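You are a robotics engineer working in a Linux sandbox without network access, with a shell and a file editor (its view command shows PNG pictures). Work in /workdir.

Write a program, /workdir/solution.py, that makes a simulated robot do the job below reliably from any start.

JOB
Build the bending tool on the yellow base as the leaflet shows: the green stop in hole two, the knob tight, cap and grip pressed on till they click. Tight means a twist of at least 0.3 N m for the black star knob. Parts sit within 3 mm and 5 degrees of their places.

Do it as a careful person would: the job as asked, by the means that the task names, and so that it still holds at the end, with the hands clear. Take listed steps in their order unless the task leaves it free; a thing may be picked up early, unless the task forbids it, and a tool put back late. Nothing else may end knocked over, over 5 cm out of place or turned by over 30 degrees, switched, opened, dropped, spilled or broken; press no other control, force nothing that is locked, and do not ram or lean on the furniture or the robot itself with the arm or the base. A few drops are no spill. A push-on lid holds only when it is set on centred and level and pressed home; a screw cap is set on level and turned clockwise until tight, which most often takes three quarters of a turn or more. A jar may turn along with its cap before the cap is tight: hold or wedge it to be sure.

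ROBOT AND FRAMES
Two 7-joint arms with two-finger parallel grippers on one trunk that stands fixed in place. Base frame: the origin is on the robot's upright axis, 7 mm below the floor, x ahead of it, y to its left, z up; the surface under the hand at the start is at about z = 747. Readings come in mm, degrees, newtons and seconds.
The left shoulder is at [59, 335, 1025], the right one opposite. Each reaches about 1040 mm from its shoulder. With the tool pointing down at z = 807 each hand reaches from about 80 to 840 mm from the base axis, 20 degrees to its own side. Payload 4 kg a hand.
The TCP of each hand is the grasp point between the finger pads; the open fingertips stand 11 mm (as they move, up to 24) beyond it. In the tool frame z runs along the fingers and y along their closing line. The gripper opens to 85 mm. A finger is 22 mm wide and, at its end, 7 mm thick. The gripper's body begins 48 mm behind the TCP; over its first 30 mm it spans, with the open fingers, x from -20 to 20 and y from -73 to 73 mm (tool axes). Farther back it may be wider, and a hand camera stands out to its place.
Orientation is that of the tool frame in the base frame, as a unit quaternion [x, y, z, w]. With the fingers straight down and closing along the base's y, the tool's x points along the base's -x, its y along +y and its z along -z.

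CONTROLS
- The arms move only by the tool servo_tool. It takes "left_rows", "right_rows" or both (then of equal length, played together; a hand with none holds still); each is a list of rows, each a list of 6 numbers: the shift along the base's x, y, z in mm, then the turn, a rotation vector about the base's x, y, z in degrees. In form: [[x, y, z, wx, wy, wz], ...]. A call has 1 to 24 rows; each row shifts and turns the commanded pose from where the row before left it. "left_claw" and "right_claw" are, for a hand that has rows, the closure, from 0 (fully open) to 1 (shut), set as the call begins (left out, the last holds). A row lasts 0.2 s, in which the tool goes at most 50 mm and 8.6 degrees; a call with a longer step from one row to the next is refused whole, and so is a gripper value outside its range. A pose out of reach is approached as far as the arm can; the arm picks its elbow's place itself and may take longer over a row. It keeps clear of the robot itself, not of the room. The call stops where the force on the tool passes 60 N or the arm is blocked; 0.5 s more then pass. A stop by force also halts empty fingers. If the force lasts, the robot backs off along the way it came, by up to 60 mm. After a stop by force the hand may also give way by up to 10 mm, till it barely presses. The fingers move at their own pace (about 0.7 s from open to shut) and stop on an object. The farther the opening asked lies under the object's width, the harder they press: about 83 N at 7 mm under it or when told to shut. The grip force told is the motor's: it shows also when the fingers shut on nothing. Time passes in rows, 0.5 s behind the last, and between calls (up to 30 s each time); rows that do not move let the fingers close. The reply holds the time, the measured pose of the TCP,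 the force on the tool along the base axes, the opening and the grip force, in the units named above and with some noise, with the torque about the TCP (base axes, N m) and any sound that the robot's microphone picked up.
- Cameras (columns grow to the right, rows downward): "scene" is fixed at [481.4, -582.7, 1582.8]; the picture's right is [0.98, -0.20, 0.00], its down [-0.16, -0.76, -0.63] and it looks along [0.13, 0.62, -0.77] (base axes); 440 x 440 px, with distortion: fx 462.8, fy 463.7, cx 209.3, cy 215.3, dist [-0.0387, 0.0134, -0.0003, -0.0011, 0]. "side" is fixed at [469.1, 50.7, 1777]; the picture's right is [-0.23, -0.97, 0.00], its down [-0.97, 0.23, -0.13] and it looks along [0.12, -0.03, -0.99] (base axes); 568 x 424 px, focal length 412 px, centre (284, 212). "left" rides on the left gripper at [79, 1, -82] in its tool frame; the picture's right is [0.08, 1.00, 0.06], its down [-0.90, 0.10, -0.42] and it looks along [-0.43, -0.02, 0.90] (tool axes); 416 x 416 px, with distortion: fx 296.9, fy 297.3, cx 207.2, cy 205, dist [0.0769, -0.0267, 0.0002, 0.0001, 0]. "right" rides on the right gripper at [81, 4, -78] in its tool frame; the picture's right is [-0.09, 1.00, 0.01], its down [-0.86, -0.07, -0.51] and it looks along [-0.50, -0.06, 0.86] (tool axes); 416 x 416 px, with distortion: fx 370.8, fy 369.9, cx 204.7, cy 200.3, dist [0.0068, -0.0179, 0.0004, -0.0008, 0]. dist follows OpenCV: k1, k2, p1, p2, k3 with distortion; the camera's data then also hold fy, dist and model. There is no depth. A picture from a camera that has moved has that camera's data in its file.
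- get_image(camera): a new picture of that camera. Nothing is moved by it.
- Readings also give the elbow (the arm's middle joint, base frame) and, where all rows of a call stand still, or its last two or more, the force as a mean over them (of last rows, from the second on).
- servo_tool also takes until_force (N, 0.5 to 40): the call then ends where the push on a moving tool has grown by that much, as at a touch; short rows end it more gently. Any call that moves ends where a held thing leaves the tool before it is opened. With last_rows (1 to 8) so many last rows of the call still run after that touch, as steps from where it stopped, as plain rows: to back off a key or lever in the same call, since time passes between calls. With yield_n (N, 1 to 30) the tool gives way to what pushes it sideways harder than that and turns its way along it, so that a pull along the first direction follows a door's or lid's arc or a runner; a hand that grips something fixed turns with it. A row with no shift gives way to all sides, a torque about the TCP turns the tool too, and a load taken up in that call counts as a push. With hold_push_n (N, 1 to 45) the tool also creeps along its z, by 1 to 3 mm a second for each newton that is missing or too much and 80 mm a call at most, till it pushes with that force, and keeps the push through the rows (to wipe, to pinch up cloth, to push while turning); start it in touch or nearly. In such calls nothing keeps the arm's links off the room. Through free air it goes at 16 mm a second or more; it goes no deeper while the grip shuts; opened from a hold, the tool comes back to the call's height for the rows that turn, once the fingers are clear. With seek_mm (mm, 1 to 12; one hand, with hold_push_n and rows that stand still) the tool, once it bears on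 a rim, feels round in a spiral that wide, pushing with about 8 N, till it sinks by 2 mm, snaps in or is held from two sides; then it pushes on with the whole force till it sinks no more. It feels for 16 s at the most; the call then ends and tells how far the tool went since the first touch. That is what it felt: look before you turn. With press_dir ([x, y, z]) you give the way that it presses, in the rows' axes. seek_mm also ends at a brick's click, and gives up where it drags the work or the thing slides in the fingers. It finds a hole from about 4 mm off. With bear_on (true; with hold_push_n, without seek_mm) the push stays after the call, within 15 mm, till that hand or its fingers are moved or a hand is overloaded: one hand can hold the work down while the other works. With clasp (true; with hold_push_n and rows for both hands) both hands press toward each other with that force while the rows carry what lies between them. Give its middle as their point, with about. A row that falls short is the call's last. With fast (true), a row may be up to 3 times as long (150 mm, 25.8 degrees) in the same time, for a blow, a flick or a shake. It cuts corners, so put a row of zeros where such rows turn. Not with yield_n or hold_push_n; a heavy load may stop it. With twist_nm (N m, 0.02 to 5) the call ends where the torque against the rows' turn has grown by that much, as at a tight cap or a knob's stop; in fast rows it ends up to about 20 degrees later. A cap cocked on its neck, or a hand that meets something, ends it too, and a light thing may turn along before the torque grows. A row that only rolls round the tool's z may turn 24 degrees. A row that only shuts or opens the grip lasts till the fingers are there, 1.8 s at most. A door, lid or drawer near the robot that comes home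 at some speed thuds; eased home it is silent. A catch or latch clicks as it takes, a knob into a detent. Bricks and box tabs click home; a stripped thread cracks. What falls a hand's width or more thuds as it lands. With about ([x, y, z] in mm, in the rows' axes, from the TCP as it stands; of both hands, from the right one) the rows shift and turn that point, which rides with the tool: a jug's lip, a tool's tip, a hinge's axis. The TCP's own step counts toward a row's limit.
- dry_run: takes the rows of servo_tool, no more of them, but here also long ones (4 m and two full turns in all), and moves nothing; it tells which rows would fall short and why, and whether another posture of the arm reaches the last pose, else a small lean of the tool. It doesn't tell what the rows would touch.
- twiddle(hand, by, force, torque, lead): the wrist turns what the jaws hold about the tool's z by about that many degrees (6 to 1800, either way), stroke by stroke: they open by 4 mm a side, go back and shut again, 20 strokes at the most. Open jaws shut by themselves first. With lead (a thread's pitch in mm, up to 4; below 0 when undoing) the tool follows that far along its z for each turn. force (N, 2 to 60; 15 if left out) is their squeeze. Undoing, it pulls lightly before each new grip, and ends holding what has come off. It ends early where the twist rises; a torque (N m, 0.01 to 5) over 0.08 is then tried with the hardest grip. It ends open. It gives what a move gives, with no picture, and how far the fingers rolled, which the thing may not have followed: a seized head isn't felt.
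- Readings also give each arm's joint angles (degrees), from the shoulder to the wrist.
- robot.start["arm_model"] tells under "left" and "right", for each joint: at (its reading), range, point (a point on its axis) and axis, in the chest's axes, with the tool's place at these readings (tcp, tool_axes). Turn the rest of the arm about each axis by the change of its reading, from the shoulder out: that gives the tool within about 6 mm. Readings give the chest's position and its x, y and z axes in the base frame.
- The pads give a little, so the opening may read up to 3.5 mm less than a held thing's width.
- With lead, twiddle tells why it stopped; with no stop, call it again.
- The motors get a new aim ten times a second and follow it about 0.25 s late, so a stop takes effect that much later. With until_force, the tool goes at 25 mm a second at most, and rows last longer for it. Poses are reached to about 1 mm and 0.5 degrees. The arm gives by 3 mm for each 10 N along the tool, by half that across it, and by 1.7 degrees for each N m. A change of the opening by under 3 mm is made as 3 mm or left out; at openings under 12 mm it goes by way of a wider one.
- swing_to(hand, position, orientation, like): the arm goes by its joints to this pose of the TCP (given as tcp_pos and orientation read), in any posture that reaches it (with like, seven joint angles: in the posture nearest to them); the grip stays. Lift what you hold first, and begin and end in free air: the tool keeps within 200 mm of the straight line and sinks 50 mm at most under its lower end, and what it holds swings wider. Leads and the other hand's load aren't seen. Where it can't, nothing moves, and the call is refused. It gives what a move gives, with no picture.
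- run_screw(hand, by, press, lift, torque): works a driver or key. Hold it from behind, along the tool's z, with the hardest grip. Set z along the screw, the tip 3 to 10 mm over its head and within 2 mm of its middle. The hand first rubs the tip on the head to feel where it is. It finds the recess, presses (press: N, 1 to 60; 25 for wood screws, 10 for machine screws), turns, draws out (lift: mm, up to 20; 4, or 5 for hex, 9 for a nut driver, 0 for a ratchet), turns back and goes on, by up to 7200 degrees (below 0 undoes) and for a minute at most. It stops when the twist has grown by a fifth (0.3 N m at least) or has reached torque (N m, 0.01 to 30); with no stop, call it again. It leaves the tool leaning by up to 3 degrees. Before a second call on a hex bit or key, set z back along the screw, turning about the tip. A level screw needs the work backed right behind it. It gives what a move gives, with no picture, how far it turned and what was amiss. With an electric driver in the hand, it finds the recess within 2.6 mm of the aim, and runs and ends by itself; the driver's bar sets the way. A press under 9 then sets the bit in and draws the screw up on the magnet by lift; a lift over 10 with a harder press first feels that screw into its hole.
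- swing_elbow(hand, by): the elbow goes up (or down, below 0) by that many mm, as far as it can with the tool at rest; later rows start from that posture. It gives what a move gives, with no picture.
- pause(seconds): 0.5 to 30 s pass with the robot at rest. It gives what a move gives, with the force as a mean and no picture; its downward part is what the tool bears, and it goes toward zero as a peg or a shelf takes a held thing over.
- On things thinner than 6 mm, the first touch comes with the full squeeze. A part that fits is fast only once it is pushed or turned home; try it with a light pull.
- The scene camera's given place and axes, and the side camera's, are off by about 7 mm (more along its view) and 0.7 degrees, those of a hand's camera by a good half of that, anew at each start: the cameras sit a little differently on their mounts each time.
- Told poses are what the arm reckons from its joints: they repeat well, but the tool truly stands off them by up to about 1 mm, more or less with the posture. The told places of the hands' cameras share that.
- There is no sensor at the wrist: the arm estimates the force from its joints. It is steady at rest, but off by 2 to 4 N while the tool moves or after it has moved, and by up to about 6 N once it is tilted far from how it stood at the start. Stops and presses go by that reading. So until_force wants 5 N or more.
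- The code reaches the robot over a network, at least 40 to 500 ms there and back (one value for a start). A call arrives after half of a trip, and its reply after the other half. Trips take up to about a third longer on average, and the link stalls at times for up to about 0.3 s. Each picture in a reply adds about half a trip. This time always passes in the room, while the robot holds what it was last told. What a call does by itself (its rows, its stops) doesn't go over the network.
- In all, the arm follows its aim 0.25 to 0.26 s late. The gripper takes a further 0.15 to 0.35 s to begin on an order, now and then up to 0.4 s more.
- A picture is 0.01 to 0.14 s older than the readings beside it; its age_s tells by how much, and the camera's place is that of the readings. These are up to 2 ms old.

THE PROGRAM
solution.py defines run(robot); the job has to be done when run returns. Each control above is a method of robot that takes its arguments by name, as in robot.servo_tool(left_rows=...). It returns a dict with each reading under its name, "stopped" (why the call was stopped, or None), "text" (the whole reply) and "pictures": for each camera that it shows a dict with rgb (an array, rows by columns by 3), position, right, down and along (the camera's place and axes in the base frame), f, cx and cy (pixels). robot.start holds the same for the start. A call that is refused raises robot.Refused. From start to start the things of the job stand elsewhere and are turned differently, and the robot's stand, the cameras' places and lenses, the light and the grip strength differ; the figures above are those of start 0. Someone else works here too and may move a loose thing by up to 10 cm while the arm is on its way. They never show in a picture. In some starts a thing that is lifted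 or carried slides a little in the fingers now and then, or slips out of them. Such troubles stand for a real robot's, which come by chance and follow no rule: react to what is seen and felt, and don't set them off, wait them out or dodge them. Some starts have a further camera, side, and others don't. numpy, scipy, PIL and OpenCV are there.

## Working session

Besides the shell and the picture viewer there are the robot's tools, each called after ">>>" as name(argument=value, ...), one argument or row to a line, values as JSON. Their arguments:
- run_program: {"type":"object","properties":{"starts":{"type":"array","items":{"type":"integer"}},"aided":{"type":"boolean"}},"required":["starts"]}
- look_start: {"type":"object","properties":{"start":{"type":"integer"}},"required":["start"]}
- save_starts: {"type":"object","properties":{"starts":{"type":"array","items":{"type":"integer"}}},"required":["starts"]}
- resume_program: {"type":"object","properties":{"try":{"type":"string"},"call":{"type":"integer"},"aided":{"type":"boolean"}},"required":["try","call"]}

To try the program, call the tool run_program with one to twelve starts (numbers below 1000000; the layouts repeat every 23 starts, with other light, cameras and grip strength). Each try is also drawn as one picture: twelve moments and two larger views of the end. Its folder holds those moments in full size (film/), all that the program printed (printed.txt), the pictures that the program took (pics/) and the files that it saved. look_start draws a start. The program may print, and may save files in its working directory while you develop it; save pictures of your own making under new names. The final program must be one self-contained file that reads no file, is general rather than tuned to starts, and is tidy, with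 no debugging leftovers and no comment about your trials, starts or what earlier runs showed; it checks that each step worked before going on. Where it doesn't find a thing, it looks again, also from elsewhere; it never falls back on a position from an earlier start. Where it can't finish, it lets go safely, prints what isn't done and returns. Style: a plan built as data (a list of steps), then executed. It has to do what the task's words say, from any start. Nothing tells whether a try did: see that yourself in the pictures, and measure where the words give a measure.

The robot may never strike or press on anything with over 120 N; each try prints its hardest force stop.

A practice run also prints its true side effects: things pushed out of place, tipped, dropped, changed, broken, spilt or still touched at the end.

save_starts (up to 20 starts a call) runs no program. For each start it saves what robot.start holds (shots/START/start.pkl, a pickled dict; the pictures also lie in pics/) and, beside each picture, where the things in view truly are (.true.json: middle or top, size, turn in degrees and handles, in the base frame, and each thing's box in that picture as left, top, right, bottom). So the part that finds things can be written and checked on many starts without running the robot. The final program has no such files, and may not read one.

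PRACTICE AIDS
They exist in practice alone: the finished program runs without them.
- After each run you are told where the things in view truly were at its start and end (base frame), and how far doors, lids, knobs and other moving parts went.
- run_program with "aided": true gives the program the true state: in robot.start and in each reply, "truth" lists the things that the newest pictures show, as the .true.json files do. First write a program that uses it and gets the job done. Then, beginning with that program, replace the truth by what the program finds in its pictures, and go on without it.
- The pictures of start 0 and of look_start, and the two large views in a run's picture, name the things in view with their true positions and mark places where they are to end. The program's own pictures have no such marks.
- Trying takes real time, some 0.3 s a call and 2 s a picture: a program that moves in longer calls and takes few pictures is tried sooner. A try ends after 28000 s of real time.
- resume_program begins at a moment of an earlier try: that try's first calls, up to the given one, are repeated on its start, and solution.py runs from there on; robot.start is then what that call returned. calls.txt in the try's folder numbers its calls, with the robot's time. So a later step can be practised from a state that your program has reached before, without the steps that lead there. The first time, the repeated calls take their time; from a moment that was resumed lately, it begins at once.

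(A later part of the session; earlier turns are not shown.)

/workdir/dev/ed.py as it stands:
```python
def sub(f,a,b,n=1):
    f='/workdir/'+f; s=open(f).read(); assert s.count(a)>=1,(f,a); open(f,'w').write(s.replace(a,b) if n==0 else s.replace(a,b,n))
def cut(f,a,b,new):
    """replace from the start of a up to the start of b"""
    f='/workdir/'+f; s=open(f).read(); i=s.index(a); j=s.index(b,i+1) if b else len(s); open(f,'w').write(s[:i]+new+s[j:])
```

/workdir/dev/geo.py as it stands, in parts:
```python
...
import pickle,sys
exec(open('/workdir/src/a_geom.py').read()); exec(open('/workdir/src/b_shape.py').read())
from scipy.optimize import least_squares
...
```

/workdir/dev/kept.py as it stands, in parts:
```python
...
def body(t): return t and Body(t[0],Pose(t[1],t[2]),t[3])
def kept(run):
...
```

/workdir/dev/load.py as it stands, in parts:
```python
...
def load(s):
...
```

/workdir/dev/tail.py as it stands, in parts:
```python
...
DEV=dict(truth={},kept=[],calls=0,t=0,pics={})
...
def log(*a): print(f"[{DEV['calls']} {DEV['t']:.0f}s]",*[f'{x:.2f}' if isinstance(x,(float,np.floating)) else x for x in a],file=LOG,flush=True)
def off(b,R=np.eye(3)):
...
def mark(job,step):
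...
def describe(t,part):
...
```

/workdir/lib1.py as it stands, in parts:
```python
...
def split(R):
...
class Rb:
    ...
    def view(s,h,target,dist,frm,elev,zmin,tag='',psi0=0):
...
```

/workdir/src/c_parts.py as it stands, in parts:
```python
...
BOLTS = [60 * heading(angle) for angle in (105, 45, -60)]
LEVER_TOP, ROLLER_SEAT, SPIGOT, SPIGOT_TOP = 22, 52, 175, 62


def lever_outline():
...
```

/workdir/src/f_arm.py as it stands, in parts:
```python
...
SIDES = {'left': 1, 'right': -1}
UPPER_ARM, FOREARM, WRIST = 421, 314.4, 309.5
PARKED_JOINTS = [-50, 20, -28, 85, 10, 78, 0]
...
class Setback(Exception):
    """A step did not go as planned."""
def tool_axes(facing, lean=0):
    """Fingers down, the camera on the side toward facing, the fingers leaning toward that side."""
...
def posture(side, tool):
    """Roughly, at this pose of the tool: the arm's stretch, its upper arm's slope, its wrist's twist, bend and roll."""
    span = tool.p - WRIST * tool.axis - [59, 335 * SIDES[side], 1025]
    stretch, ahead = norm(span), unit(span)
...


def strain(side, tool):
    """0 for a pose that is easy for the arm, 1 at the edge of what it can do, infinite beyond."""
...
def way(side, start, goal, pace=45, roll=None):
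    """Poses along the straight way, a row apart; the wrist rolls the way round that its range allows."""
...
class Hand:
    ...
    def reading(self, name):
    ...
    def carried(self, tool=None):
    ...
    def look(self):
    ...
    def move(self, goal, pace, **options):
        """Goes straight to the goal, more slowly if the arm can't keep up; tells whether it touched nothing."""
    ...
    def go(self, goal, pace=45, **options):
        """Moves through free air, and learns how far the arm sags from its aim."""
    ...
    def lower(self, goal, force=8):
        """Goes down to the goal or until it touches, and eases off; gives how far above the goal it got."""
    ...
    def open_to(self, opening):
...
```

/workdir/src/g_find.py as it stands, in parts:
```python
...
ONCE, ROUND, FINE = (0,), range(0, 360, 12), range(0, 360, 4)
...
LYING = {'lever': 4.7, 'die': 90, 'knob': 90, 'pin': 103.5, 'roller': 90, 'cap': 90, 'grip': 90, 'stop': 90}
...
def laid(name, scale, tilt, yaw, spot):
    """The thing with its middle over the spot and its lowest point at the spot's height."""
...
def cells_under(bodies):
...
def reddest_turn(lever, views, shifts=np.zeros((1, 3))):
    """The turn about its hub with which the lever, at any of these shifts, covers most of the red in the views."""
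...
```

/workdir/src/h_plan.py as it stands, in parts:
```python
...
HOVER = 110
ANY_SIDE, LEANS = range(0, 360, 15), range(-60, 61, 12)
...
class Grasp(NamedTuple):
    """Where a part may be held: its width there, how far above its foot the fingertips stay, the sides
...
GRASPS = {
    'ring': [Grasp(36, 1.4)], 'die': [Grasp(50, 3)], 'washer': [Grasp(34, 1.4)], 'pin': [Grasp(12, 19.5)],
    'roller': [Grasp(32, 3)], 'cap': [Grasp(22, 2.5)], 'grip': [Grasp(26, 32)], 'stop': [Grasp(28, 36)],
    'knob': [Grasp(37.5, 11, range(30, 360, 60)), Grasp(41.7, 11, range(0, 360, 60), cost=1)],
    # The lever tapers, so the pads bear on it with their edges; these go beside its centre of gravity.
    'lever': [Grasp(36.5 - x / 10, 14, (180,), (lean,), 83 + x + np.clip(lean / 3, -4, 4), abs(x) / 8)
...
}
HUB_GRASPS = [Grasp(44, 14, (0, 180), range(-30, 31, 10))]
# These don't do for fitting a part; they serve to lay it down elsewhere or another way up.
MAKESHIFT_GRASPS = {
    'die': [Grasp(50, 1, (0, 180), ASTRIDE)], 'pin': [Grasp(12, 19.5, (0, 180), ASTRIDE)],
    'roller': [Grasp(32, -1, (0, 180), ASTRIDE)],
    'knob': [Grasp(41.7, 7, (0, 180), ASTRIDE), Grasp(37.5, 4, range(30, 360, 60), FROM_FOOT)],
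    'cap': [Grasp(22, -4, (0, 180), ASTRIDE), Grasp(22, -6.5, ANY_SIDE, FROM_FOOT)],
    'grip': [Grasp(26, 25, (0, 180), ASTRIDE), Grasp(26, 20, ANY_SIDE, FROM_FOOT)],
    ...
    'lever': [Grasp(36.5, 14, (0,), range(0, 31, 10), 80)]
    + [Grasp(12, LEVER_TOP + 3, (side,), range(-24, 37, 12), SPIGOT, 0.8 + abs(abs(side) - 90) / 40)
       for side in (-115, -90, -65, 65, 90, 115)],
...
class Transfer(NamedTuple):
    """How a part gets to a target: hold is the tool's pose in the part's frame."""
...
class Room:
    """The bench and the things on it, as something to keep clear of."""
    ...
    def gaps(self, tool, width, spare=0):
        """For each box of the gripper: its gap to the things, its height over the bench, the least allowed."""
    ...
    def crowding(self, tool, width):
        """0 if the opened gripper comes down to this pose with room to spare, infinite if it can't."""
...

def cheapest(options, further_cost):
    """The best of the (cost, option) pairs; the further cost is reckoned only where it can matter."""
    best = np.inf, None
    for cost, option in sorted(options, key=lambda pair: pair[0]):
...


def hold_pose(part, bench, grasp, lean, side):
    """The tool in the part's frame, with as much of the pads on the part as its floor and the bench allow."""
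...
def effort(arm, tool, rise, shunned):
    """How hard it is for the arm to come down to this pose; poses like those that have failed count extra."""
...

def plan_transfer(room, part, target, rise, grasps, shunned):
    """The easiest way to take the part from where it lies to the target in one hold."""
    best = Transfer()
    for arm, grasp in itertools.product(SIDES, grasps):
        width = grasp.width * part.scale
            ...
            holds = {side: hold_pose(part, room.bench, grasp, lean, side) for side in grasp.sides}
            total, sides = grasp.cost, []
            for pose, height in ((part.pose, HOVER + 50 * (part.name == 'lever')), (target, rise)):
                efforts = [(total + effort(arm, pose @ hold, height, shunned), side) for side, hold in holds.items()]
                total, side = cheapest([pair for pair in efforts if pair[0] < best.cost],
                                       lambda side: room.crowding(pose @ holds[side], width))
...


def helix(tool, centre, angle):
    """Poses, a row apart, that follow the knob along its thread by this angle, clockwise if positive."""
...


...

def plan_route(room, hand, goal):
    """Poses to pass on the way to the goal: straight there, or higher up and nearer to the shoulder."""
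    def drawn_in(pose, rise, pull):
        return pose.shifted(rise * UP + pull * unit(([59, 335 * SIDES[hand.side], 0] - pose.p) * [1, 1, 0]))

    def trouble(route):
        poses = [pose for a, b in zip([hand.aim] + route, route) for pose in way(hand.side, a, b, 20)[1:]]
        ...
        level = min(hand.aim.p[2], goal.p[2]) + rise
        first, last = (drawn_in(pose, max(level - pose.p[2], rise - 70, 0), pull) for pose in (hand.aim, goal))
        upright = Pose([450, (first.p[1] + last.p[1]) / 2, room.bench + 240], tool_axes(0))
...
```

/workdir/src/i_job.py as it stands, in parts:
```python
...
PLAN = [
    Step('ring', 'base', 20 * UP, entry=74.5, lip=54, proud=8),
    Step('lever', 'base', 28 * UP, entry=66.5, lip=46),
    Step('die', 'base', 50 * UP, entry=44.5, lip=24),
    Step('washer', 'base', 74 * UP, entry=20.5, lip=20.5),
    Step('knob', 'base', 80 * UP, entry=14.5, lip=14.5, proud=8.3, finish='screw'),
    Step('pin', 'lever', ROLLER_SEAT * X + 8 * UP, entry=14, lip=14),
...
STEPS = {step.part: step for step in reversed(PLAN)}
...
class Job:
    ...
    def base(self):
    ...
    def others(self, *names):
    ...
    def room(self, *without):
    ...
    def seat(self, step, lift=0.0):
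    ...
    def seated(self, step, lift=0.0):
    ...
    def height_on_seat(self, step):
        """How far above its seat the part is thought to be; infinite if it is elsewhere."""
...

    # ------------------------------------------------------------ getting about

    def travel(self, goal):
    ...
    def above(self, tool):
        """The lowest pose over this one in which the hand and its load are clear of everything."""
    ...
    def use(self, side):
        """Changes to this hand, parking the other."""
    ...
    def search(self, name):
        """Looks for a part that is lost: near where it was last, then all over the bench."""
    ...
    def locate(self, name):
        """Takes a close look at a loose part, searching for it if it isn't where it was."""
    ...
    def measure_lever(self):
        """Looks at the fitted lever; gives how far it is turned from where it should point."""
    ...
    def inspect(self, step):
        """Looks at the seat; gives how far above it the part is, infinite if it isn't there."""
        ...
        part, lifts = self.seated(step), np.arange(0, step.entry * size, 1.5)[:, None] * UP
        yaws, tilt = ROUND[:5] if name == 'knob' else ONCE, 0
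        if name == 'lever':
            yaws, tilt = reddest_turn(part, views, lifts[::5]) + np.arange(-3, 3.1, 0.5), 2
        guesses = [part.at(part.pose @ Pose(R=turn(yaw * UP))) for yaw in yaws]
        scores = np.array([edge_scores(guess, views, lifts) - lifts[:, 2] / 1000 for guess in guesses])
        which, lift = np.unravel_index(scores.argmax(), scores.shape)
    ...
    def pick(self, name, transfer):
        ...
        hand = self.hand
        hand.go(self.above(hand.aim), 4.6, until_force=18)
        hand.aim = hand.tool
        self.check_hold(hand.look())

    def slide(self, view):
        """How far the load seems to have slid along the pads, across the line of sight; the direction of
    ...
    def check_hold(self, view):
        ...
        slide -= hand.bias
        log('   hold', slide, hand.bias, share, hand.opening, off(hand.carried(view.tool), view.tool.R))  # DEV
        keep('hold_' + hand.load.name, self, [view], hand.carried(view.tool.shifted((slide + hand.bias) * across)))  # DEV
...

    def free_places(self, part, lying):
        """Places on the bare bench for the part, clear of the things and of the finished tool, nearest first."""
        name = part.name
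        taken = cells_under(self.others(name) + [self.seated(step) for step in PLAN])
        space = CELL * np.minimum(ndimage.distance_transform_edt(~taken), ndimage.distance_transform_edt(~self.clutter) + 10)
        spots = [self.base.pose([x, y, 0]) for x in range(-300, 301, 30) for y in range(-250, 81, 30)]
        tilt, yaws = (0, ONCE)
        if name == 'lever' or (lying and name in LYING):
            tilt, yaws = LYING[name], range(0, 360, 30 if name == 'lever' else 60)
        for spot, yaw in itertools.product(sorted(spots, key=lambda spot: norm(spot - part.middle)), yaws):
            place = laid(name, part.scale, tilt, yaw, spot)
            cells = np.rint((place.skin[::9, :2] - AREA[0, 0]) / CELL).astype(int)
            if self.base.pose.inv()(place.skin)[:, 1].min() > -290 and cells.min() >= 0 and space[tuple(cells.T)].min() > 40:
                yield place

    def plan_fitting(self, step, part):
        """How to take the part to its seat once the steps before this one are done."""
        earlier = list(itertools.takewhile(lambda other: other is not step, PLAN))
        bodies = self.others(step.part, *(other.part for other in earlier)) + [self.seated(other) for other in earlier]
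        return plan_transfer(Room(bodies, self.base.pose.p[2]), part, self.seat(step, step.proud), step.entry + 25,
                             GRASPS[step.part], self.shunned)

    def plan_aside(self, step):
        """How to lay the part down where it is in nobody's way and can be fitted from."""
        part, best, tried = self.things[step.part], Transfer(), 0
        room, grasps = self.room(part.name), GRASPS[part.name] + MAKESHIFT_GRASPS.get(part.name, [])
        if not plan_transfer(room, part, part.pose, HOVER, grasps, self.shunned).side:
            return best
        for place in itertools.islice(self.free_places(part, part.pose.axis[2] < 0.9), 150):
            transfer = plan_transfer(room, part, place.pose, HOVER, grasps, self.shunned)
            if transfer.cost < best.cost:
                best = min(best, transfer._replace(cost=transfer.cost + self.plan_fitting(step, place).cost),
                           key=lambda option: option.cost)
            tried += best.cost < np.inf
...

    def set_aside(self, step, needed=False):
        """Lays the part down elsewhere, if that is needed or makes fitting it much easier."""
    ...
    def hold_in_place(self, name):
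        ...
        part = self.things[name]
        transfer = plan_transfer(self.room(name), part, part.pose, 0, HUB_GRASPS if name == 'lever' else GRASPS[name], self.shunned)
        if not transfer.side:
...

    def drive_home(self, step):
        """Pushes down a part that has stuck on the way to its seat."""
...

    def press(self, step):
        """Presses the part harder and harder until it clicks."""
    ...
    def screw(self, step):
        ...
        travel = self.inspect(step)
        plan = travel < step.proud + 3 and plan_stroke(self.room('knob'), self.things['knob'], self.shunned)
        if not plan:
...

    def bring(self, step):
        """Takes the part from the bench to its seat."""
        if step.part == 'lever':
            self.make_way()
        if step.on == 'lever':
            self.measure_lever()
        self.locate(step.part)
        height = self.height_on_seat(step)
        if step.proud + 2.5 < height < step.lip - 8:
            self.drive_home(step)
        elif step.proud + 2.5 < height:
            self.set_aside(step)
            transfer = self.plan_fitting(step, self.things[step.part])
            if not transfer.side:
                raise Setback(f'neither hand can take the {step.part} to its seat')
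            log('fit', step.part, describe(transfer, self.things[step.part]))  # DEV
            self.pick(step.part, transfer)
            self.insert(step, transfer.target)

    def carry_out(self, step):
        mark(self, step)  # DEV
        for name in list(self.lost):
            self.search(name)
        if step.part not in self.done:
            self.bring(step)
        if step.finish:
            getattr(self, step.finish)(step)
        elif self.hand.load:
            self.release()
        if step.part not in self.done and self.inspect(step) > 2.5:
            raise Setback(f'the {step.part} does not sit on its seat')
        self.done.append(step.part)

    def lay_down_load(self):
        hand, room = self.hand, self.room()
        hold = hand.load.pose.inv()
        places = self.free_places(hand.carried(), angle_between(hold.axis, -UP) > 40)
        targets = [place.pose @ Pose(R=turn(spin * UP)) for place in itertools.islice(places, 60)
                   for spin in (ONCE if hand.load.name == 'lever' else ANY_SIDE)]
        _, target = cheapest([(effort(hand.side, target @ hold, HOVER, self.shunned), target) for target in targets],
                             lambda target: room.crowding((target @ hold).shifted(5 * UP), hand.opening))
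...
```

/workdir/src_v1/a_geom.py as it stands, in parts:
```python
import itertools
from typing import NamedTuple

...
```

```bash
cd /workdir && export OMP_NUM_THREADS=1
cat > /tmp/e.py <<'E'
exec(open('/workdir/dev/ed.py').read())
J='src/i_job.py'; H='src/h_plan.py'; F='src/f_arm.py'
sub(F,"UPPER_ARM, FOREARM","SHOULDERS = {side: np.array([59, 335 * sign, 1025]) for side, sign in SIDES.items()}\nUPPER_ARM, FOREARM")
sub(F,"[59, 335 * SIDES[side], 1025]","SHOULDERS[side]")
sub(H,"unit(([59, 335 * SIDES[hand.side], 0] - pose.p) * [1, 1, 0])","unit((SHOULDERS[hand.side] - pose.p) * [1, 1, 0])")
sub(H,"HUB_GRASPS = [Grasp(44, 14, (0, 180), range(-30, 31, 10))]\n","")
sub(H,"range(-24, 37, 12), SPIGOT","range(-24, 49, 8), SPIGOT")
sub(H,'''def plan_transfer(room''','''def burden(arm, tool):
    """What it costs to hold the lever at this pose; far out, the shoulder may be too weak for it."""
    return max(0, (norm((tool(-177 * UP) - SHOULDERS[arm])[:2]) - 630) / 45) ** 2


def plan_transfer(room''')
sub(H,'''    best = Transfer()
    for arm, grasp in itertools.product(SIDES, grasps):''','''    best, heavy = Transfer(), part.name == 'lever'
    for arm, grasp in itertools.product(SIDES, grasps):''')
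sub(H,'''            total, sides = grasp.cost, []
            for pose, height in ((part.pose, HOVER + 50 * (part.name == 'lever')), (target, rise)):
                efforts = [(total + effort(arm, pose @ hold, height, shunned), side) for side, hold in holds.items()]
''','''            tipping = lean * (1 - np.cos(np.radians(wrap(target.yaw - part.pose.yaw) / 2)))
            total, sides = grasp.cost + heavy * (tipping / 10) ** 2, []
            for pose, height in ((part.pose, HOVER + 50 * heavy), (target, rise)):
                efforts = [(total + effort(arm, pose @ hold, height, shunned) + heavy * burden(arm, pose @ hold), side)
                           for side, hold in holds.items()]
''')
sub(H,'''def helix(''','''def plan_push(room, lever, depth, shunned):
    """The arm and the pose for pushing the lever this far down by its heel, with the fingers shut."""
    options = []
    for arm, side, lean in itertools.product(SIDES, (0, 180), (8, 16, 24, 32)):
        axes = tool_axes(lever.pose.yaw + side, -lean if side else lean)
        tool = Pose(lever.point(HEEL) - 2 * lever.pose.R[:, 0] - fingertip(0) * axes[:, 2], axes)
        options.append((effort(arm, tool, 60, shunned), (arm, tool)))
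    return cheapest(options, lambda option: room.crowding(option[1].shifted(-depth * UP), 0))[1]


def helix(''')
sub('src/c_parts.py',"LEVER_TOP, ROLLER_SEAT, SPIGOT, SPIGOT_TOP = 22, 52, 175, 62\n","LEVER_TOP, ROLLER_SEAT, SPIGOT, SPIGOT_TOP = 22, 52, 175, 62\nHEEL = -22 * X + LEVER_TOP * UP\n")
sub(J,"entry=14.5, lip=14.5,","entry=14.5, lip=13.5,")
sub(J,'''    # ------------------------------------------------------------ getting about
''','''    def entered(self, step):
        return self.height_on_seat(step) < (step.lip - 2) * self.base.scale

    # ------------------------------------------------------------ getting about
''')
sub(J,'''        yaws, tilt = ROUND[:5] if name == 'knob' else ONCE, 0
        if name == 'lever':
            yaws, tilt = reddest_turn(part, views, lifts[::5]) + np.arange(-3, 3.1, 0.5), 2
        guesses = [part.at(part.pose @ Pose(R=turn(yaw * UP))) for yaw in yaws]
''','''        yaws, droops, tilt = ROUND[:5] if name == 'knob' else ONCE, ONCE, 0
        if name == 'lever':
            yaws, droops, tilt = reddest_turn(part, views, lifts[::5]) + np.arange(-8, 8.1, 0.8), range(1, 15, 2), 2
        guesses = [part.at(part.pose @ Pose(R=turn(yaw * UP) @ turn(droop * Y))) for yaw in yaws for droop in droops]
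''')
sub(J,"hand.go(self.above(hand.aim), 4.6, until_force=18)\n        hand.aim","hand.go(self.above(hand.aim), 4.6, until_force=25)\n        hand.aim")
sub(J,"hand.go(self.above(hand.aim), 4.6, until_force=18)","hand.go(self.above(hand.aim), 4.6, until_force=25)")
sub(J,"hand.opening, off(hand.carried(view.tool), view.tool.R))","hand.opening, hand.reading('ft_force')[2], off(hand.carried(view.tool), view.tool.R))")
sub(J,"HUB_GRASPS if name == 'lever' else GRASPS[name]","GRASPS[name]")
cut(J,'    def drive_home','    def press','''    def push_heel(self, depth):
        """Pushes the lever down behind the post, which frees its bore from the load of its long end."""
        plan = plan_push(self.room('lever'), self.things['lever'], depth, self.shunned)
        if not plan:
            raise Setback('neither hand can push the lever down')
        hand, tool = self.use(plan[0]), plan[1]
        self.travel(tool.shifted(60 * UP))
        hand.open_to(0)
        hand.go(tool.shifted(10 * UP), 5, until_force=12)
        short = hand.lower(tool.shifted(-(depth + 12) * UP), force=40)
        log('   heel', depth, short - 12, hand.tool.p - tool.p, hand.reading('ft_force'), plan[0], tool.yaw, angle_between(tool.axis, -UP))  # DEV

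    def settle(self, step):
        """Sees that the part is on its seat, pushing it down if it has stuck on the way."""
        for _ in range(3):
            height = self.inspect(step)
            if height < 2.5:
                return
            if not self.entered(step):
                break
            if step.part == 'lever':
                self.push_heel(height)
            else:
                self.hold_in_place(step.part)
                self.hand.lower(self.hand.aim.shifted((step.proud - height - 5) * UP), force=25)
            self.release()
        raise Setback(f'the {step.part} does not sit on its seat')

''')
sub(J,'''        plan = travel < step.proud + 3 and plan_stroke''','''        plan = self.entered(step) and plan_stroke''')
cut(J,'    def bring','    def lay_down_load','''    def bring(self, step):
        """Takes the part from where it lies to its seat."""
        if step.part == 'lever':
            self.make_way()
        if step.on == 'lever':
            self.measure_lever()
        self.locate(step.part)
        self.set_aside(step)
        transfer = self.plan_fitting(step, self.things[step.part])
        if not transfer.side:
            raise Setback(f'neither hand can take the {step.part} to its seat')
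        log('fit', step.part, describe(transfer, self.things[step.part]))  # DEV
        self.pick(step.part, transfer)
        self.insert(step, transfer.target)

    def carry_out(self, step):
        mark(self, step)  # DEV
        for name in STEPS.keys() - self.things.keys():
            if name == step.part or name in self.lost:
                self.search(name)
        if not self.entered(step):
            self.bring(step)
        if step.finish:
            getattr(self, step.finish)(step)
        elif self.hand.load:
            self.release()
        if step.part not in self.done:
            self.settle(step)
        self.done.append(step.part)

''')
sub(J,'''        for name in STEPS.keys() - self.things.keys():
            if name == step.part or name in self.lost:
                self.search(name)
''','''        for name in [*self.lost, step.part]:
            if name not in self.things:
                self.search(name)
''')
E
python /tmp/e.py && ./build.sh dev/tail.py && cat dev/t4.py
```

```text
exec(open('/workdir/dev/load.py').read())
exec(open('/workdir/dev/tail.py').read())
for s in [int(a) for a in sys.argv[1:]]:
    f=f'/workdir/dev/things{s}.pkl'
    if not os.path.exists(f):
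        cams,V,T,b=loadcal(s); L=find_leaflet(V[:18],b); F=find_things(USUAL_WAYS,V,b,[b,L]); bs=[b,L,*F.values()]
        pickle.dump(([plain(x) for x in bs],(edginess(V[:18], b.pose.p[2]) > 0.3) & ~ndimage.binary_dilation(cells_under(bs), iterations=12)),open(f,'wb'))
    th,cl=pickle.load(open(f,'rb'))
    j=Job.__new__(Job); j.things={n:Body(n,Pose(p,R),k) for n,p,R,k in th}; j.done=[]; j.shunned=[]; j.clutter=cl
    j.locate=lambda n:None
    def pick(n,t): j.things[n]=j.things[n].at(t.target)
    j.pick=pick; j.put_down=lambda t:None; out=[]; t00=time.time()
    for step in PLAN[:10]:
        if step.part=='lever': j.make_way()
        j.set_aside(step); t0=time.time(); t=j.plan_fitting(step,j.things[step.part]); t1=time.time()-t0
        out.append(f'{step.part} {t.side[:1]} {t.cost:.1f}/{angle_between((t.target@t.hold).axis,-UP) if t.side else 0:.0f}')
        if t.cost>2.2: print(s,step.part,describe(t,j.things[step.part]),f'{t1:.1f}s')
        j.things[step.part]=j.seated(step); j.done.append(step.part)
        if step.part=='knob':
            p=plan_stroke(j.room('knob'),j.seated(step,8.3),[]); out.append(f'(stroke {p[0][0]} {len(p[1])} {angle_between(p[1][0].axis,-UP):.0f})')
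    print(s,' | '.join(out),f'{time.time()-t00:.0f}s',flush=True)
```

```bash
cd /workdir && export OMP_NUM_THREADS=1 && python - <<'E'
exec(open('/workdir/dev/ed.py').read())
sub('dev/t4.py',"out.append(f'(stroke {p[0][0]} {len(p[1])} {angle_between(p[1][0].axis,-UP):.0f})')","out.append(f'(stroke {p[0][0]} {p[2]} {angle_between(p[1].axis,-UP):.0f})')")
sub('dev/t4.py',"        if step.part=='knob':","""        if step.part=='lever':
            p=plan_push(j.room('lever'),j.seated(step,30),30,[]); out.append(f'(push {p and p[0][0]} {p and angle_between(p[1].axis,-UP):.0f} {p and effort(*p,60,[]):.1f})')
            if os.environ.get('L'): break
        if step.part=='knob':""")
sub('dev/t4.py',"def pick(n,t): j","def over(t,n): return [int(norm(((p@t.hold)(-177*UP)-SHOULDERS[t.side])[:2])) for p in (j.things[n].pose,t.target)]\n    def pick(n,t):\n        if n=='lever': out.append(f'aside {t.side[0]} {t.cost:.1f}/{angle_between((t.target@t.hold).axis,-UP):.0f} {over(t,n)} {np.round(posture(t.side,j.things[n].pose@t.hold))} turn {wrap(t.target.yaw-j.things[n].pose.yaw):.0f}')\n        j")
sub('dev/t4.py',"        if t.cost>2.2","        if step.part=='lever' and t.side: out.append(str(over(t,'lever')))\n        if t.cost>2.2")
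E
(L=1 python dev/t4.py 0 1 2 3 4 5 6 7 8 9 10 11 > /tmp/a.txt 2>&1 &  L=1 python dev/t4.py 12 13 14 15 16 17 18 19 20 21 22 > /tmp/b.txt 2>&1; wait); cat /tmp/a.txt /tmp/b.txt | sed -E 's/ +/ /g'
```

```text
Traceback (most recent call last):
 File "/workdir/dev/t4.py", line 6, in <module>
 cams,V,T,b=loadcal(s); L=find_leaflet(V[:18],b); F=find_things(USUAL_WAYS,V,b,[b,L]); bs=[b,L,*F.values()]
 ~~~~~~~^^^
 File "<string>", line 12, in loadcal
 File "<string>", line 5, in load
KeyError: 0
[0 0s] aside knob inf right cost 0.11 pick yaw -21 slant 0 [568. 39. 20. 51. -47.] place [ 535. -301. 739.] yaw 90 slant 0 [480. 47. 24. 40. 65.]
12 ring l 0.7/12 | lever r 1.0/0 | [600, 602] | (push l 24 0.3) 3s
[0 0s] aside grip inf right cost 2.47 pick yaw 103 slant 0 [589. 37. 19. 54. 80.] place [ 647. -267. 762.] yaw -0 slant 0 [560. 40. 20. 50. -22.]
13 lever right cost 3.37 pick yaw 89 slant 31 [653. 26. 15. 44. 90.] place [636. -28. 776.] yaw 80 slant 30 [540. 42. 22. 38. 89.] 0.0s
13 ring l 0.7/12 | lever r 3.4/30 | [692, 560] | (push l 16 0.1) 21s
[0 0s] aside grip inf right cost 2.65 pick yaw 104 slant 12 [632. 29. 31. 63. 67.] place [ 558. -247. 746.] yaw -0 slant 12 [538. 40. 15. 56. -22.]
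[0 0s] aside lever 3.73 right cost 1.88 pick yaw -6 slant 17 [624. 32. 31. 45. -41.] place [379. 265. 734.] yaw -1 slant 17 [ 456. 47. 57. 32. -108.]
14 ring l 0.9/24 | aside r 1.9/17 [656, 482] [624. 32. 31. 45. -41.] turn 6 | lever r 0.1/0 | [590, 601] | (push l 16 0.1) 23s
Traceback (most recent call last):
 File "/workdir/dev/t4.py", line 6, in <module>
 cams,V,T,b=loadcal(s); L=find_leaflet(V[:18],b); F=find_things(USUAL_WAYS,V,b,[b,L]); bs=[b,L,*F.values()]
 ~~~~~~~^^^
 File "<string>", line 12, in loadcal
 File "<string>", line 5, in load
KeyError: 15
```

```bash
cd /workdir && export OMP_NUM_THREADS=1 && ls dev/things*.pkl | tr '\n' ' ' && cat > dev/mkthings.py <<'E'
exec(open('/workdir/dev/kept.py').read())
import os
for d in sorted(glob.glob('/workdir/runs/'+sys.argv[1])):
    run=os.path.basename(d); k=[k for k in kept(run) if k['tag']=='mark'][0]
    pickle.dump((k['things'],np.unpackbits(k['clutter'])[:AREA[...,0].size].reshape(AREA.shape[:2])>0),open(f"/workdir/dev/things{run.split('start')[1]}.pkl",'wb'))
E
python dev/mkthings.py '02[45]_*'
(L=1 python dev/t4.py 0 1 2 3 4 5 6  > /tmp/a.txt 2>&1 &  L=1 python dev/t4.py 7 8 9 10 11 > /tmp/b.txt 2>&1; wait); cat /tmp/a.txt /tmp/b.txt | grep -v '^\[' | sed -E 's/ +/ /g'
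```

```text
dev/things1.pkl dev/things10.pkl dev/things11.pkl dev/things12.pkl dev/things13.pkl dev/things14.pkl dev/things2.pkl dev/things4.pkl dev/things5.pkl dev/things6.pkl dev/things7.pkl dev/things8.pkl dev/things9.pkl 0 lever right cost 3.58 pick yaw -56 slant 5 [ 542. 42. 27. 48. -107.] place [692. 4. 776.] yaw 104 slant 0 [708. 21. 15. 80. 77.] 0.1s
0 ring l 0.7/12 | lever r 3.6/0 | [540, 701] | (push l 16 0.1) 6s
1 ring l 0.7/12 | lever r 1.4/10 | [602, 674] | (push l 16 0.1) 27s
2 ring l 0.5/0 | lever r 0.2/0 | [609, 635] | (push l 16 0.1) 43s
3 ring l 0.9/24 | lever l 0.9/0 | [649, 617] | (push l 16 0.1) 32s
4 ring l 0.6/0 | aside l 7.0/32 [710, 411] [652. 26. 52. 42. 67.] turn -10 | lever l 1.3/10 | [412, 616] | (push l 16 0.1) 35s
5 ring l 0.9/12 | aside r 10.6/26 [743, 502] [695. 21. 7. 49. 21.] turn -69 | lever r 0.5/10 | [561, 651] | (push l 16 0.1) 5s
6 ring l 0.5/0 | aside r 3.9/32 [670, 494] [603. 32. 56. 29. -60.] turn 56 | lever r 0.7/0 | [493, 647] | (push l 16 0.1) 5s
7 ring l 0.8/24 | aside r 3.3/32 [661, 564] [592. 34. 54. 27. -57.] turn -27 | lever r 0.2/10 | [628, 616] | (push l 24 0.3) 7s
8 ring l 0.7/24 | aside r 1.9/17 [648, 397] [615. 34. 31. 45. -42.] turn -18 | lever r 0.1/0 | [496, 622] | (push l 32 0.6) 19s
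9 ring l 0.7/0 | lever r 1.6/30 | [627, 664] | (push l 16 0.1) 1s
10 lever right cost 2.58 pick yaw 120 slant 35 [638. 26. 18. 70. 119.] place [675. 69. 772.] yaw 99 slant 30 [675. 24. 16. 65. 90.] 0.1s
10 ring l 0.7/12 | aside r 2.8/5 [638, 592] [652. 29. 16. 69. -15.] turn -74 | lever r 2.6/30 | [612, 682] | (push l 16 0.1) 4s
11 ring l 0.8/12 | aside r 4.2/17 [696, 357] [664. 27. 29. 52. -42.] turn 3 | lever r 0.1/10 | [478, 630] | (push l 16 0.1) 34s
```

```bash
cd /workdir && export OMP_NUM_THREADS=1 && cat > /tmp/d.py <<'E'
exec(open('/workdir/dev/kept.py').read())
for s,arm in ((5,'right'),(4,'left'),(11,'right')):
    th,cl=pickle.load(open(f'/workdir/dev/things{s}.pkl','rb')); T={t[0]:body(t) for t in th}; L=T.pop('lever'); room=Room(list(T.values()),T['base'].pose.p[2])
    for g in MAKESHIFT_GRASPS['lever'][4:]:
        for lean in (24,32,40,48):
            t=L.pose@hold_pose(L,room.bench,g,lean,g.sides[0])
            if strain(arm,t)<9: print(s,g.sides,lean,np.round(posture(arm,t)),np.round(posture(arm,t.shifted(160*UP))),f'{effort(arm,t,160,[]):.1f} {burden(arm,t):.1f} {room.crowding(t,12):.1f}',np.round(room.gaps(t,12,5)[0]) if room.crowding(t,12)>9 else '')
E
python /tmp/d.py | sed -E 's/ +/ /g'
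```

```text
5 (65,) 24 [708. 18. 34. 59. -48.] [737. 21. 30. 82. -37.] inf 7.2 0.0 
5 (65,) 32 [674. 23. 49. 47. -64.] [700. 31. 39. 63. -51.] 0.5 5.0 0.0 
5 (65,) 40 [645. 25. 68. 41. -84.] [665. 36. 53. 53. -65.] 0.6 3.4 0.0 
5 (65,) 48 [ 621. 25. 88. 41. -106.] [634. 38. 70. 47. -83.] 1.1 2.2 0.0 
5 (90,) 24 [687. 22. 24. 47. -18.] [717. 28. 19. 69. -12.] 0.6 6.0 0.0 
5 (90,) 32 [646. 27. 36. 30. -31.] [672. 37. 25. 48. -20.] 0.5 3.6 0.0 
5 (90,) 40 [608. 29. 66. 18. -61.] [629. 41. 37. 32. -32.] 1.1 2.0 0.0 
5 (115,) 24 [695. 21. 7. 49. 21.] [724. 26. 7. 73. 20.] 0.8 6.4 0.0 
5 (115,) 32 [656. 26. 2. 32. 26.] [682. 35. 3. 51. 22.] 0.5 4.1 0.0 
4 (65,) 24 [668. 25. 25. 42. 17.] [698. 33. 19. 62. 11.] 0.4 4.2 0.0 
4 (65,) 32 [627. 29. 38. 26. 30.] [653. 40. 25. 44. 18.] 0.6 2.2 0.1 
4 (90,) 24 [686. 22. 36. 53. 50.] [715. 28. 30. 72. 40.] 0.6 5.1 0.0 
4 (90,) 32 [652. 26. 52. 42. 67.] [677. 36. 41. 57. 52.] 0.4 3.2 0.1 
4 (90,) 40 [621. 27. 74. 37. 89.] [641. 39. 55. 48. 68.] 0.7 1.9 0.2 
4 (90,) 48 [596. 27. 96. 39. 112.] [609. 41. 74. 44. 87.] 1.2 1.0 inf [ 63. 66. 64. 37. 37. 26. 2. 97. 108.]
4 (115,) 24 [728. 11. 38. 74. 69.] [755. 20. 37. 89. 61.] inf 7.7 0.0 
4 (115,) 32 [708. 16. 49. 66. 81.] [732. 20. 45. 84. 66.] inf 6.2 0.1 
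4 (115,) 40 [693. 17. 61. 63. 93.] [711. 26. 55. 75. 79.] 1.0 5.0 0.1 
4 (115,) 48 [681. 16. 73. 63. 104.] [692. 27. 65. 72. 90.] 1.0 4.1 0.3 
11 (65,) 24 [663. 25. 44. 57. -80.] [692. 34. 38. 74. -68.] 0.4 2.1 0.0 
11 (65,) 32 [642. 26. 58. 53. -94.] [666. 37. 48. 67. -79.] 0.5 1.3 0.1 
11 (65,) 40 [ 625. 26. 71. 54. -108.] [643. 38. 60. 64. -91.] 0.8 0.7 0.5 
11 (65,) 48 [ 613. 25. 82. 57. -120.] [ 623. 38. 72. 64. -103.] 1.1 0.4 inf [103. 94. 80. 35. 32. 4. -1. 86. 84.]
11 (90,) 24 [625. 31. 43. 40. -57.] [655. 41. 33. 58. -44.] 0.2 0.9 0.0 
11 (90,) 32 [589. 33. 65. 33. -79.] [615. 45. 45. 47. -58.] 0.4 0.2 0.1 
11 (90,) 40 [ 557. 33. 91. 33. -107.] [577. 47. 64. 40. -77.] 0.9 0.0 0.2 
11 (115,) 24 [611. 32. 28. 31. -18.] [641. 43. 20. 50. -10.] 0.3 0.6 0.0 
```

```bash
cd /workdir && export OMP_NUM_THREADS=1 && cat > /tmp/e.py <<'E'
exec(open('/workdir/dev/ed.py').read())
J='src/i_job.py'; H='src/h_plan.py'; F='src/f_arm.py'
sub('src/a_geom.py',"import itertools\n","import functools\nimport itertools\n")
cut(H,'def plan_transfer','def plan_push','''def plan_transfer(room, part, targets, rise, grasps, shunned, sequel=lambda target: 0):
    """The easiest way to take the part from where it lies to one of the targets in one hold; sequel gives
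    the cost of going on from there."""
    def cost(pose, side, height):
        return effort(arm, pose @ holds[side], height, shunned) + (heavy and burden(arm, pose @ holds[side]))

    def crowding(pose, side):
        return room.crowding(pose @ holds[side], width)

    def carrying(target):
        tipping = lean * (1 - np.cos(np.radians(wrap(target.yaw - part.pose.yaw) / 2)))
        return heavy * (tipping / 10) ** 2

    best, heavy, sequel = Transfer(), part.name == 'lever', functools.cache(sequel)
    for arm, grasp in itertools.product(SIDES, grasps):
        width = grasp.width * part.scale
        for lean in sorted(grasp.leans, key=abs):
            holds = {side: hold_pose(part, room.bench, grasp, lean, side) for side in grasp.sides}
            taking, first = cheapest([(grasp.cost + cost(part.pose, side, HOVER + 30 * heavy), side) for side in holds],
                                     lambda side: crowding(part.pose, side), best.cost)
            if first is not None:
                total, end = cheapest([(taking + carrying(target) + cost(target, side, rise), (target, side))
                                       for target in targets for side in holds],
                                      lambda end: crowding(*end) + sequel(end[0]), best.cost)
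                if end:
                    best = Transfer(total, arm, width, holds[first], end[0] @ Pose(R=turn((end[1] - first) * UP)))
    return best


''')
sub(H,'''def cheapest(options, further_cost):
    """The best of the (cost, option) pairs; the further cost is reckoned only where it can matter."""
    best = np.inf, None''','''def cheapest(options, further_cost, limit=np.inf):
    """The best of the (cost, option) pairs under the limit; the further cost is reckoned only where it can matter."""
    best = limit, None''')
cut(J,'    def free_places','    def set_aside','''    def free_places(self, part, lying):
        """Some poses for the part on the bare bench, clear of the things and of the finished tool."""
        name, places = part.name, []
        taken = cells_under(self.others(name) + [self.seated(step) for step in PLAN])
        space = CELL * np.minimum(ndimage.distance_transform_edt(~taken), ndimage.distance_transform_edt(~self.clutter) + 10)
        spots = [self.base.pose([x, y, 0]) for x in range(-300, 301, 30) for y in range(-250, 81, 30)]
        tilt, yaws, wanted = 0, ONCE, 20
        if name == 'lever':
            tilt, yaws, wanted = LYING[name], range(0, 360, 20), 250
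        elif lying and name in LYING:
            tilt, yaws, wanted = LYING[name], range(0, 360, 60), 36
        for spot, yaw in itertools.product(sorted(spots, key=lambda spot: norm(spot - part.middle)), yaws):
            place = laid(name, part.scale, tilt, yaw, spot)
            cells = np.rint((place.skin[::9, :2] - AREA[0, 0]) / CELL).astype(int)
            if self.base.pose.inv()(place.skin)[:, 1].min() > -290 and cells.min() >= 0 and space[tuple(cells.T)].min() > 40:
                places.append(place.pose)
        return places[::len(places) // wanted + 1]

    def plan_fitting(self, step, part):
        """How to take the part to its seat once the steps before this one are done."""
        earlier = list(itertools.takewhile(lambda other: other is not step, PLAN))
        bodies = self.others(step.part, *(other.part for other in earlier)) + [self.seated(other) for other in earlier]
        return plan_transfer(Room(bodies, self.base.pose.p[2]), part, [self.seat(step, step.proud)], step.entry + 25,
                             GRASPS[step.part], self.shunned)

    def plan_aside(self, step):
        """How to lay the part down where it is in nobody's way and can be fitted from."""
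        part = self.things[step.part]
        return plan_transfer(self.room(part.name), part, self.free_places(part, part.pose.axis[2] < 0.9), HOVER,
                             GRASPS[part.name] + MAKESHIFT_GRASPS.get(part.name, []), self.shunned,
                             lambda place: self.plan_fitting(step, part.at(place)).cost + norm(place.p - part.pose.p) / 1000)

''')
sub(J,"part, part.pose, 0, GRASPS[name]","part, [part.pose], 0, GRASPS[name]")
sub(J,'''        places = self.free_places(hand.carried(), angle_between(hold.axis, -UP) > 40)
        targets = [place.pose @ Pose(R=turn(spin * UP)) for place in itertools.islice(places, 60)
                   for spin in (ONCE if hand.load.name == 'lever' else ANY_SIDE)]
''','''        places = self.free_places(hand.carried(), angle_between(hold.axis, -UP) > 40)
        targets = [place @ Pose(R=turn(spin * UP)) for place in places for spin in (ONCE if hand.load.name == 'lever' else ANY_SIDE)]
''')
sub(J,"[(effort(hand.side, target @ hold, HOVER, self.shunned), target) for target in targets],","[(effort(hand.side, target @ hold, HOVER, self.shunned) + norm(target.p - hand.aim.p) / 500, target)\n                              for target in targets],")
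E
python /tmp/e.py; python --version
(L=1 python dev/t4.py 0 1 2 3 4 5 6 13 > /tmp/a.txt 2>&1 &  L=1 python dev/t4.py 7 8 9 10 11 12 14 > /tmp/b.txt 2>&1; wait); cat /tmp/a.txt /tmp/b.txt | grep -v '^\[' | grep -v ' cost ' | sed -E 's/ +/ /g'
```

```text
Python 3.13.15
0 ring l 0.7/12 | lever r 3.6/0 | [540, 701] | (push l 16 0.1) 28s
1 ring l 0.7/12 | lever r 1.4/10 | [602, 674] | (push l 16 0.1) 14s
2 ring l 0.5/0 | lever r 0.2/0 | [609, 635] | (push l 16 0.1) 15s
3 ring l 0.9/24 | lever l 0.9/0 | [649, 617] | (push l 16 0.1) 12s
4 ring l 0.6/0 | aside l 8.7/22 [721, 361] [668. 25. 25. 42. 17.] turn -0 | lever l 1.4/10 | [363, 616] | (push l 16 0.1) 15s
5 ring l 0.9/12 | aside r 9.4/24 [739, 393] [687. 22. 24. 47. -18.] turn 1 | lever r 0.6/10 | [490, 651] | (push l 16 0.1) 9s
6 ring l 0.5/0 | aside r 3.9/32 [670, 513] [603. 32. 56. 29. -60.] turn 6 | lever r 0.2/10 | [618, 635] | (push l 16 0.1) 7s
13 ring l 0.7/12 | lever r 3.6/30 | [698, 560] | (push l 16 0.1) 15s
7 ring l 0.8/24 | aside r 3.7/32 [661, 496] [592. 34. 54. 27. -57.] turn -7 | lever r 0.1/0 | [622, 627] | (push l 24 0.3) 12s
8 ring l 0.7/24 | aside r 2.2/17 [648, 476] [615. 34. 31. 45. -42.] turn 2 | lever r 0.1/0 | [575, 622] | (push l 32 0.6) 17s
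9 ring l 0.7/0 | lever r 1.6/30 | [627, 664] | (push l 16 0.1) 1s
10 ring l 0.7/12 | aside r 2.7/5 [608, 516] [599. 36. 21. 51. -20.] turn -14 | lever l 2.5/30 | [591, 661] | (push l 16 0.1) 9s
11 ring l 0.8/12 | aside r 3.2/24 [673, 497] [625. 31. 43. 40. -57.] turn 13 | lever r 0.1/0 | [617, 621] | (push l 16 0.1) 25s
12 ring l 0.7/12 | lever r 1.0/0 | [599, 602] | (push l 24 0.3) 4s
14 ring l 0.9/24 | aside r 2.5/17 [656, 480] [623. 33. 31. 45. -41.] turn -4 | lever r 0.1/0 | [588, 601] | (push l 16 0.1) 13s
```

```bash
cd /workdir && export OMP_NUM_THREADS=1 && cat > /tmp/e.py <<'E'
exec(open('/workdir/dev/ed.py').read())
J='src/i_job.py'; H='src/h_plan.py'; F='src/f_arm.py'
cut(J,'    def pick','    def slide','''    def lift(self):
        """Lifts the load clear. Where the shoulder can't raise it, it is first drawn a little nearer."""
        hand, start = self.hand, self.hand.aim
        for pull in (0, 20, 40, 55):
            hand.move(drawn_in(hand.side, start, 25, pull), 4.6, until_force=25)
            if hand.tool.p[2] > start.p[2] + 17 or hand.touched:
                break
            log('HEAVY', pull, hand.tool.p - start.p, hand.reading('ft_force'))  # DEV
        if hand.touched:
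            raise Setback(f'the {hand.load.name} does not come free')
        hand.go(self.above(hand.aim.shifted(-25 * UP)), 4.6, until_force=20)
        hand.aim = hand.tool

    def pick(self, name, transfer):
        self.take_hold(name, transfer)
        self.lift()
        self.check_hold(self.hand.look())

''')
sub(J,"        hand.go(self.above(hand.aim), 4.6, until_force=25)\n","        self.lift()\n")
sub(H,'''    def drawn_in(pose, rise, pull):
        return pose.shifted(rise * UP + pull * unit((SHOULDERS[hand.side] - pose.p) * [1, 1, 0]))

''','')
sub(H,"drawn_in(pose, max","drawn_in(hand.side, pose, max")
sub(H,"def plan_route",'''def drawn_in(arm, tool, rise, pull):
    return tool.shifted(rise * UP + pull * unit((SHOULDERS[arm] - tool.p) * [1, 1, 0]))


def plan_route''')
E
python /tmp/e.py; sed -i 's/UNWIND|SLID/HEAVY|heel|SLID/' sm; ./build.sh dev/tail.py
```

```text
(no output)
```

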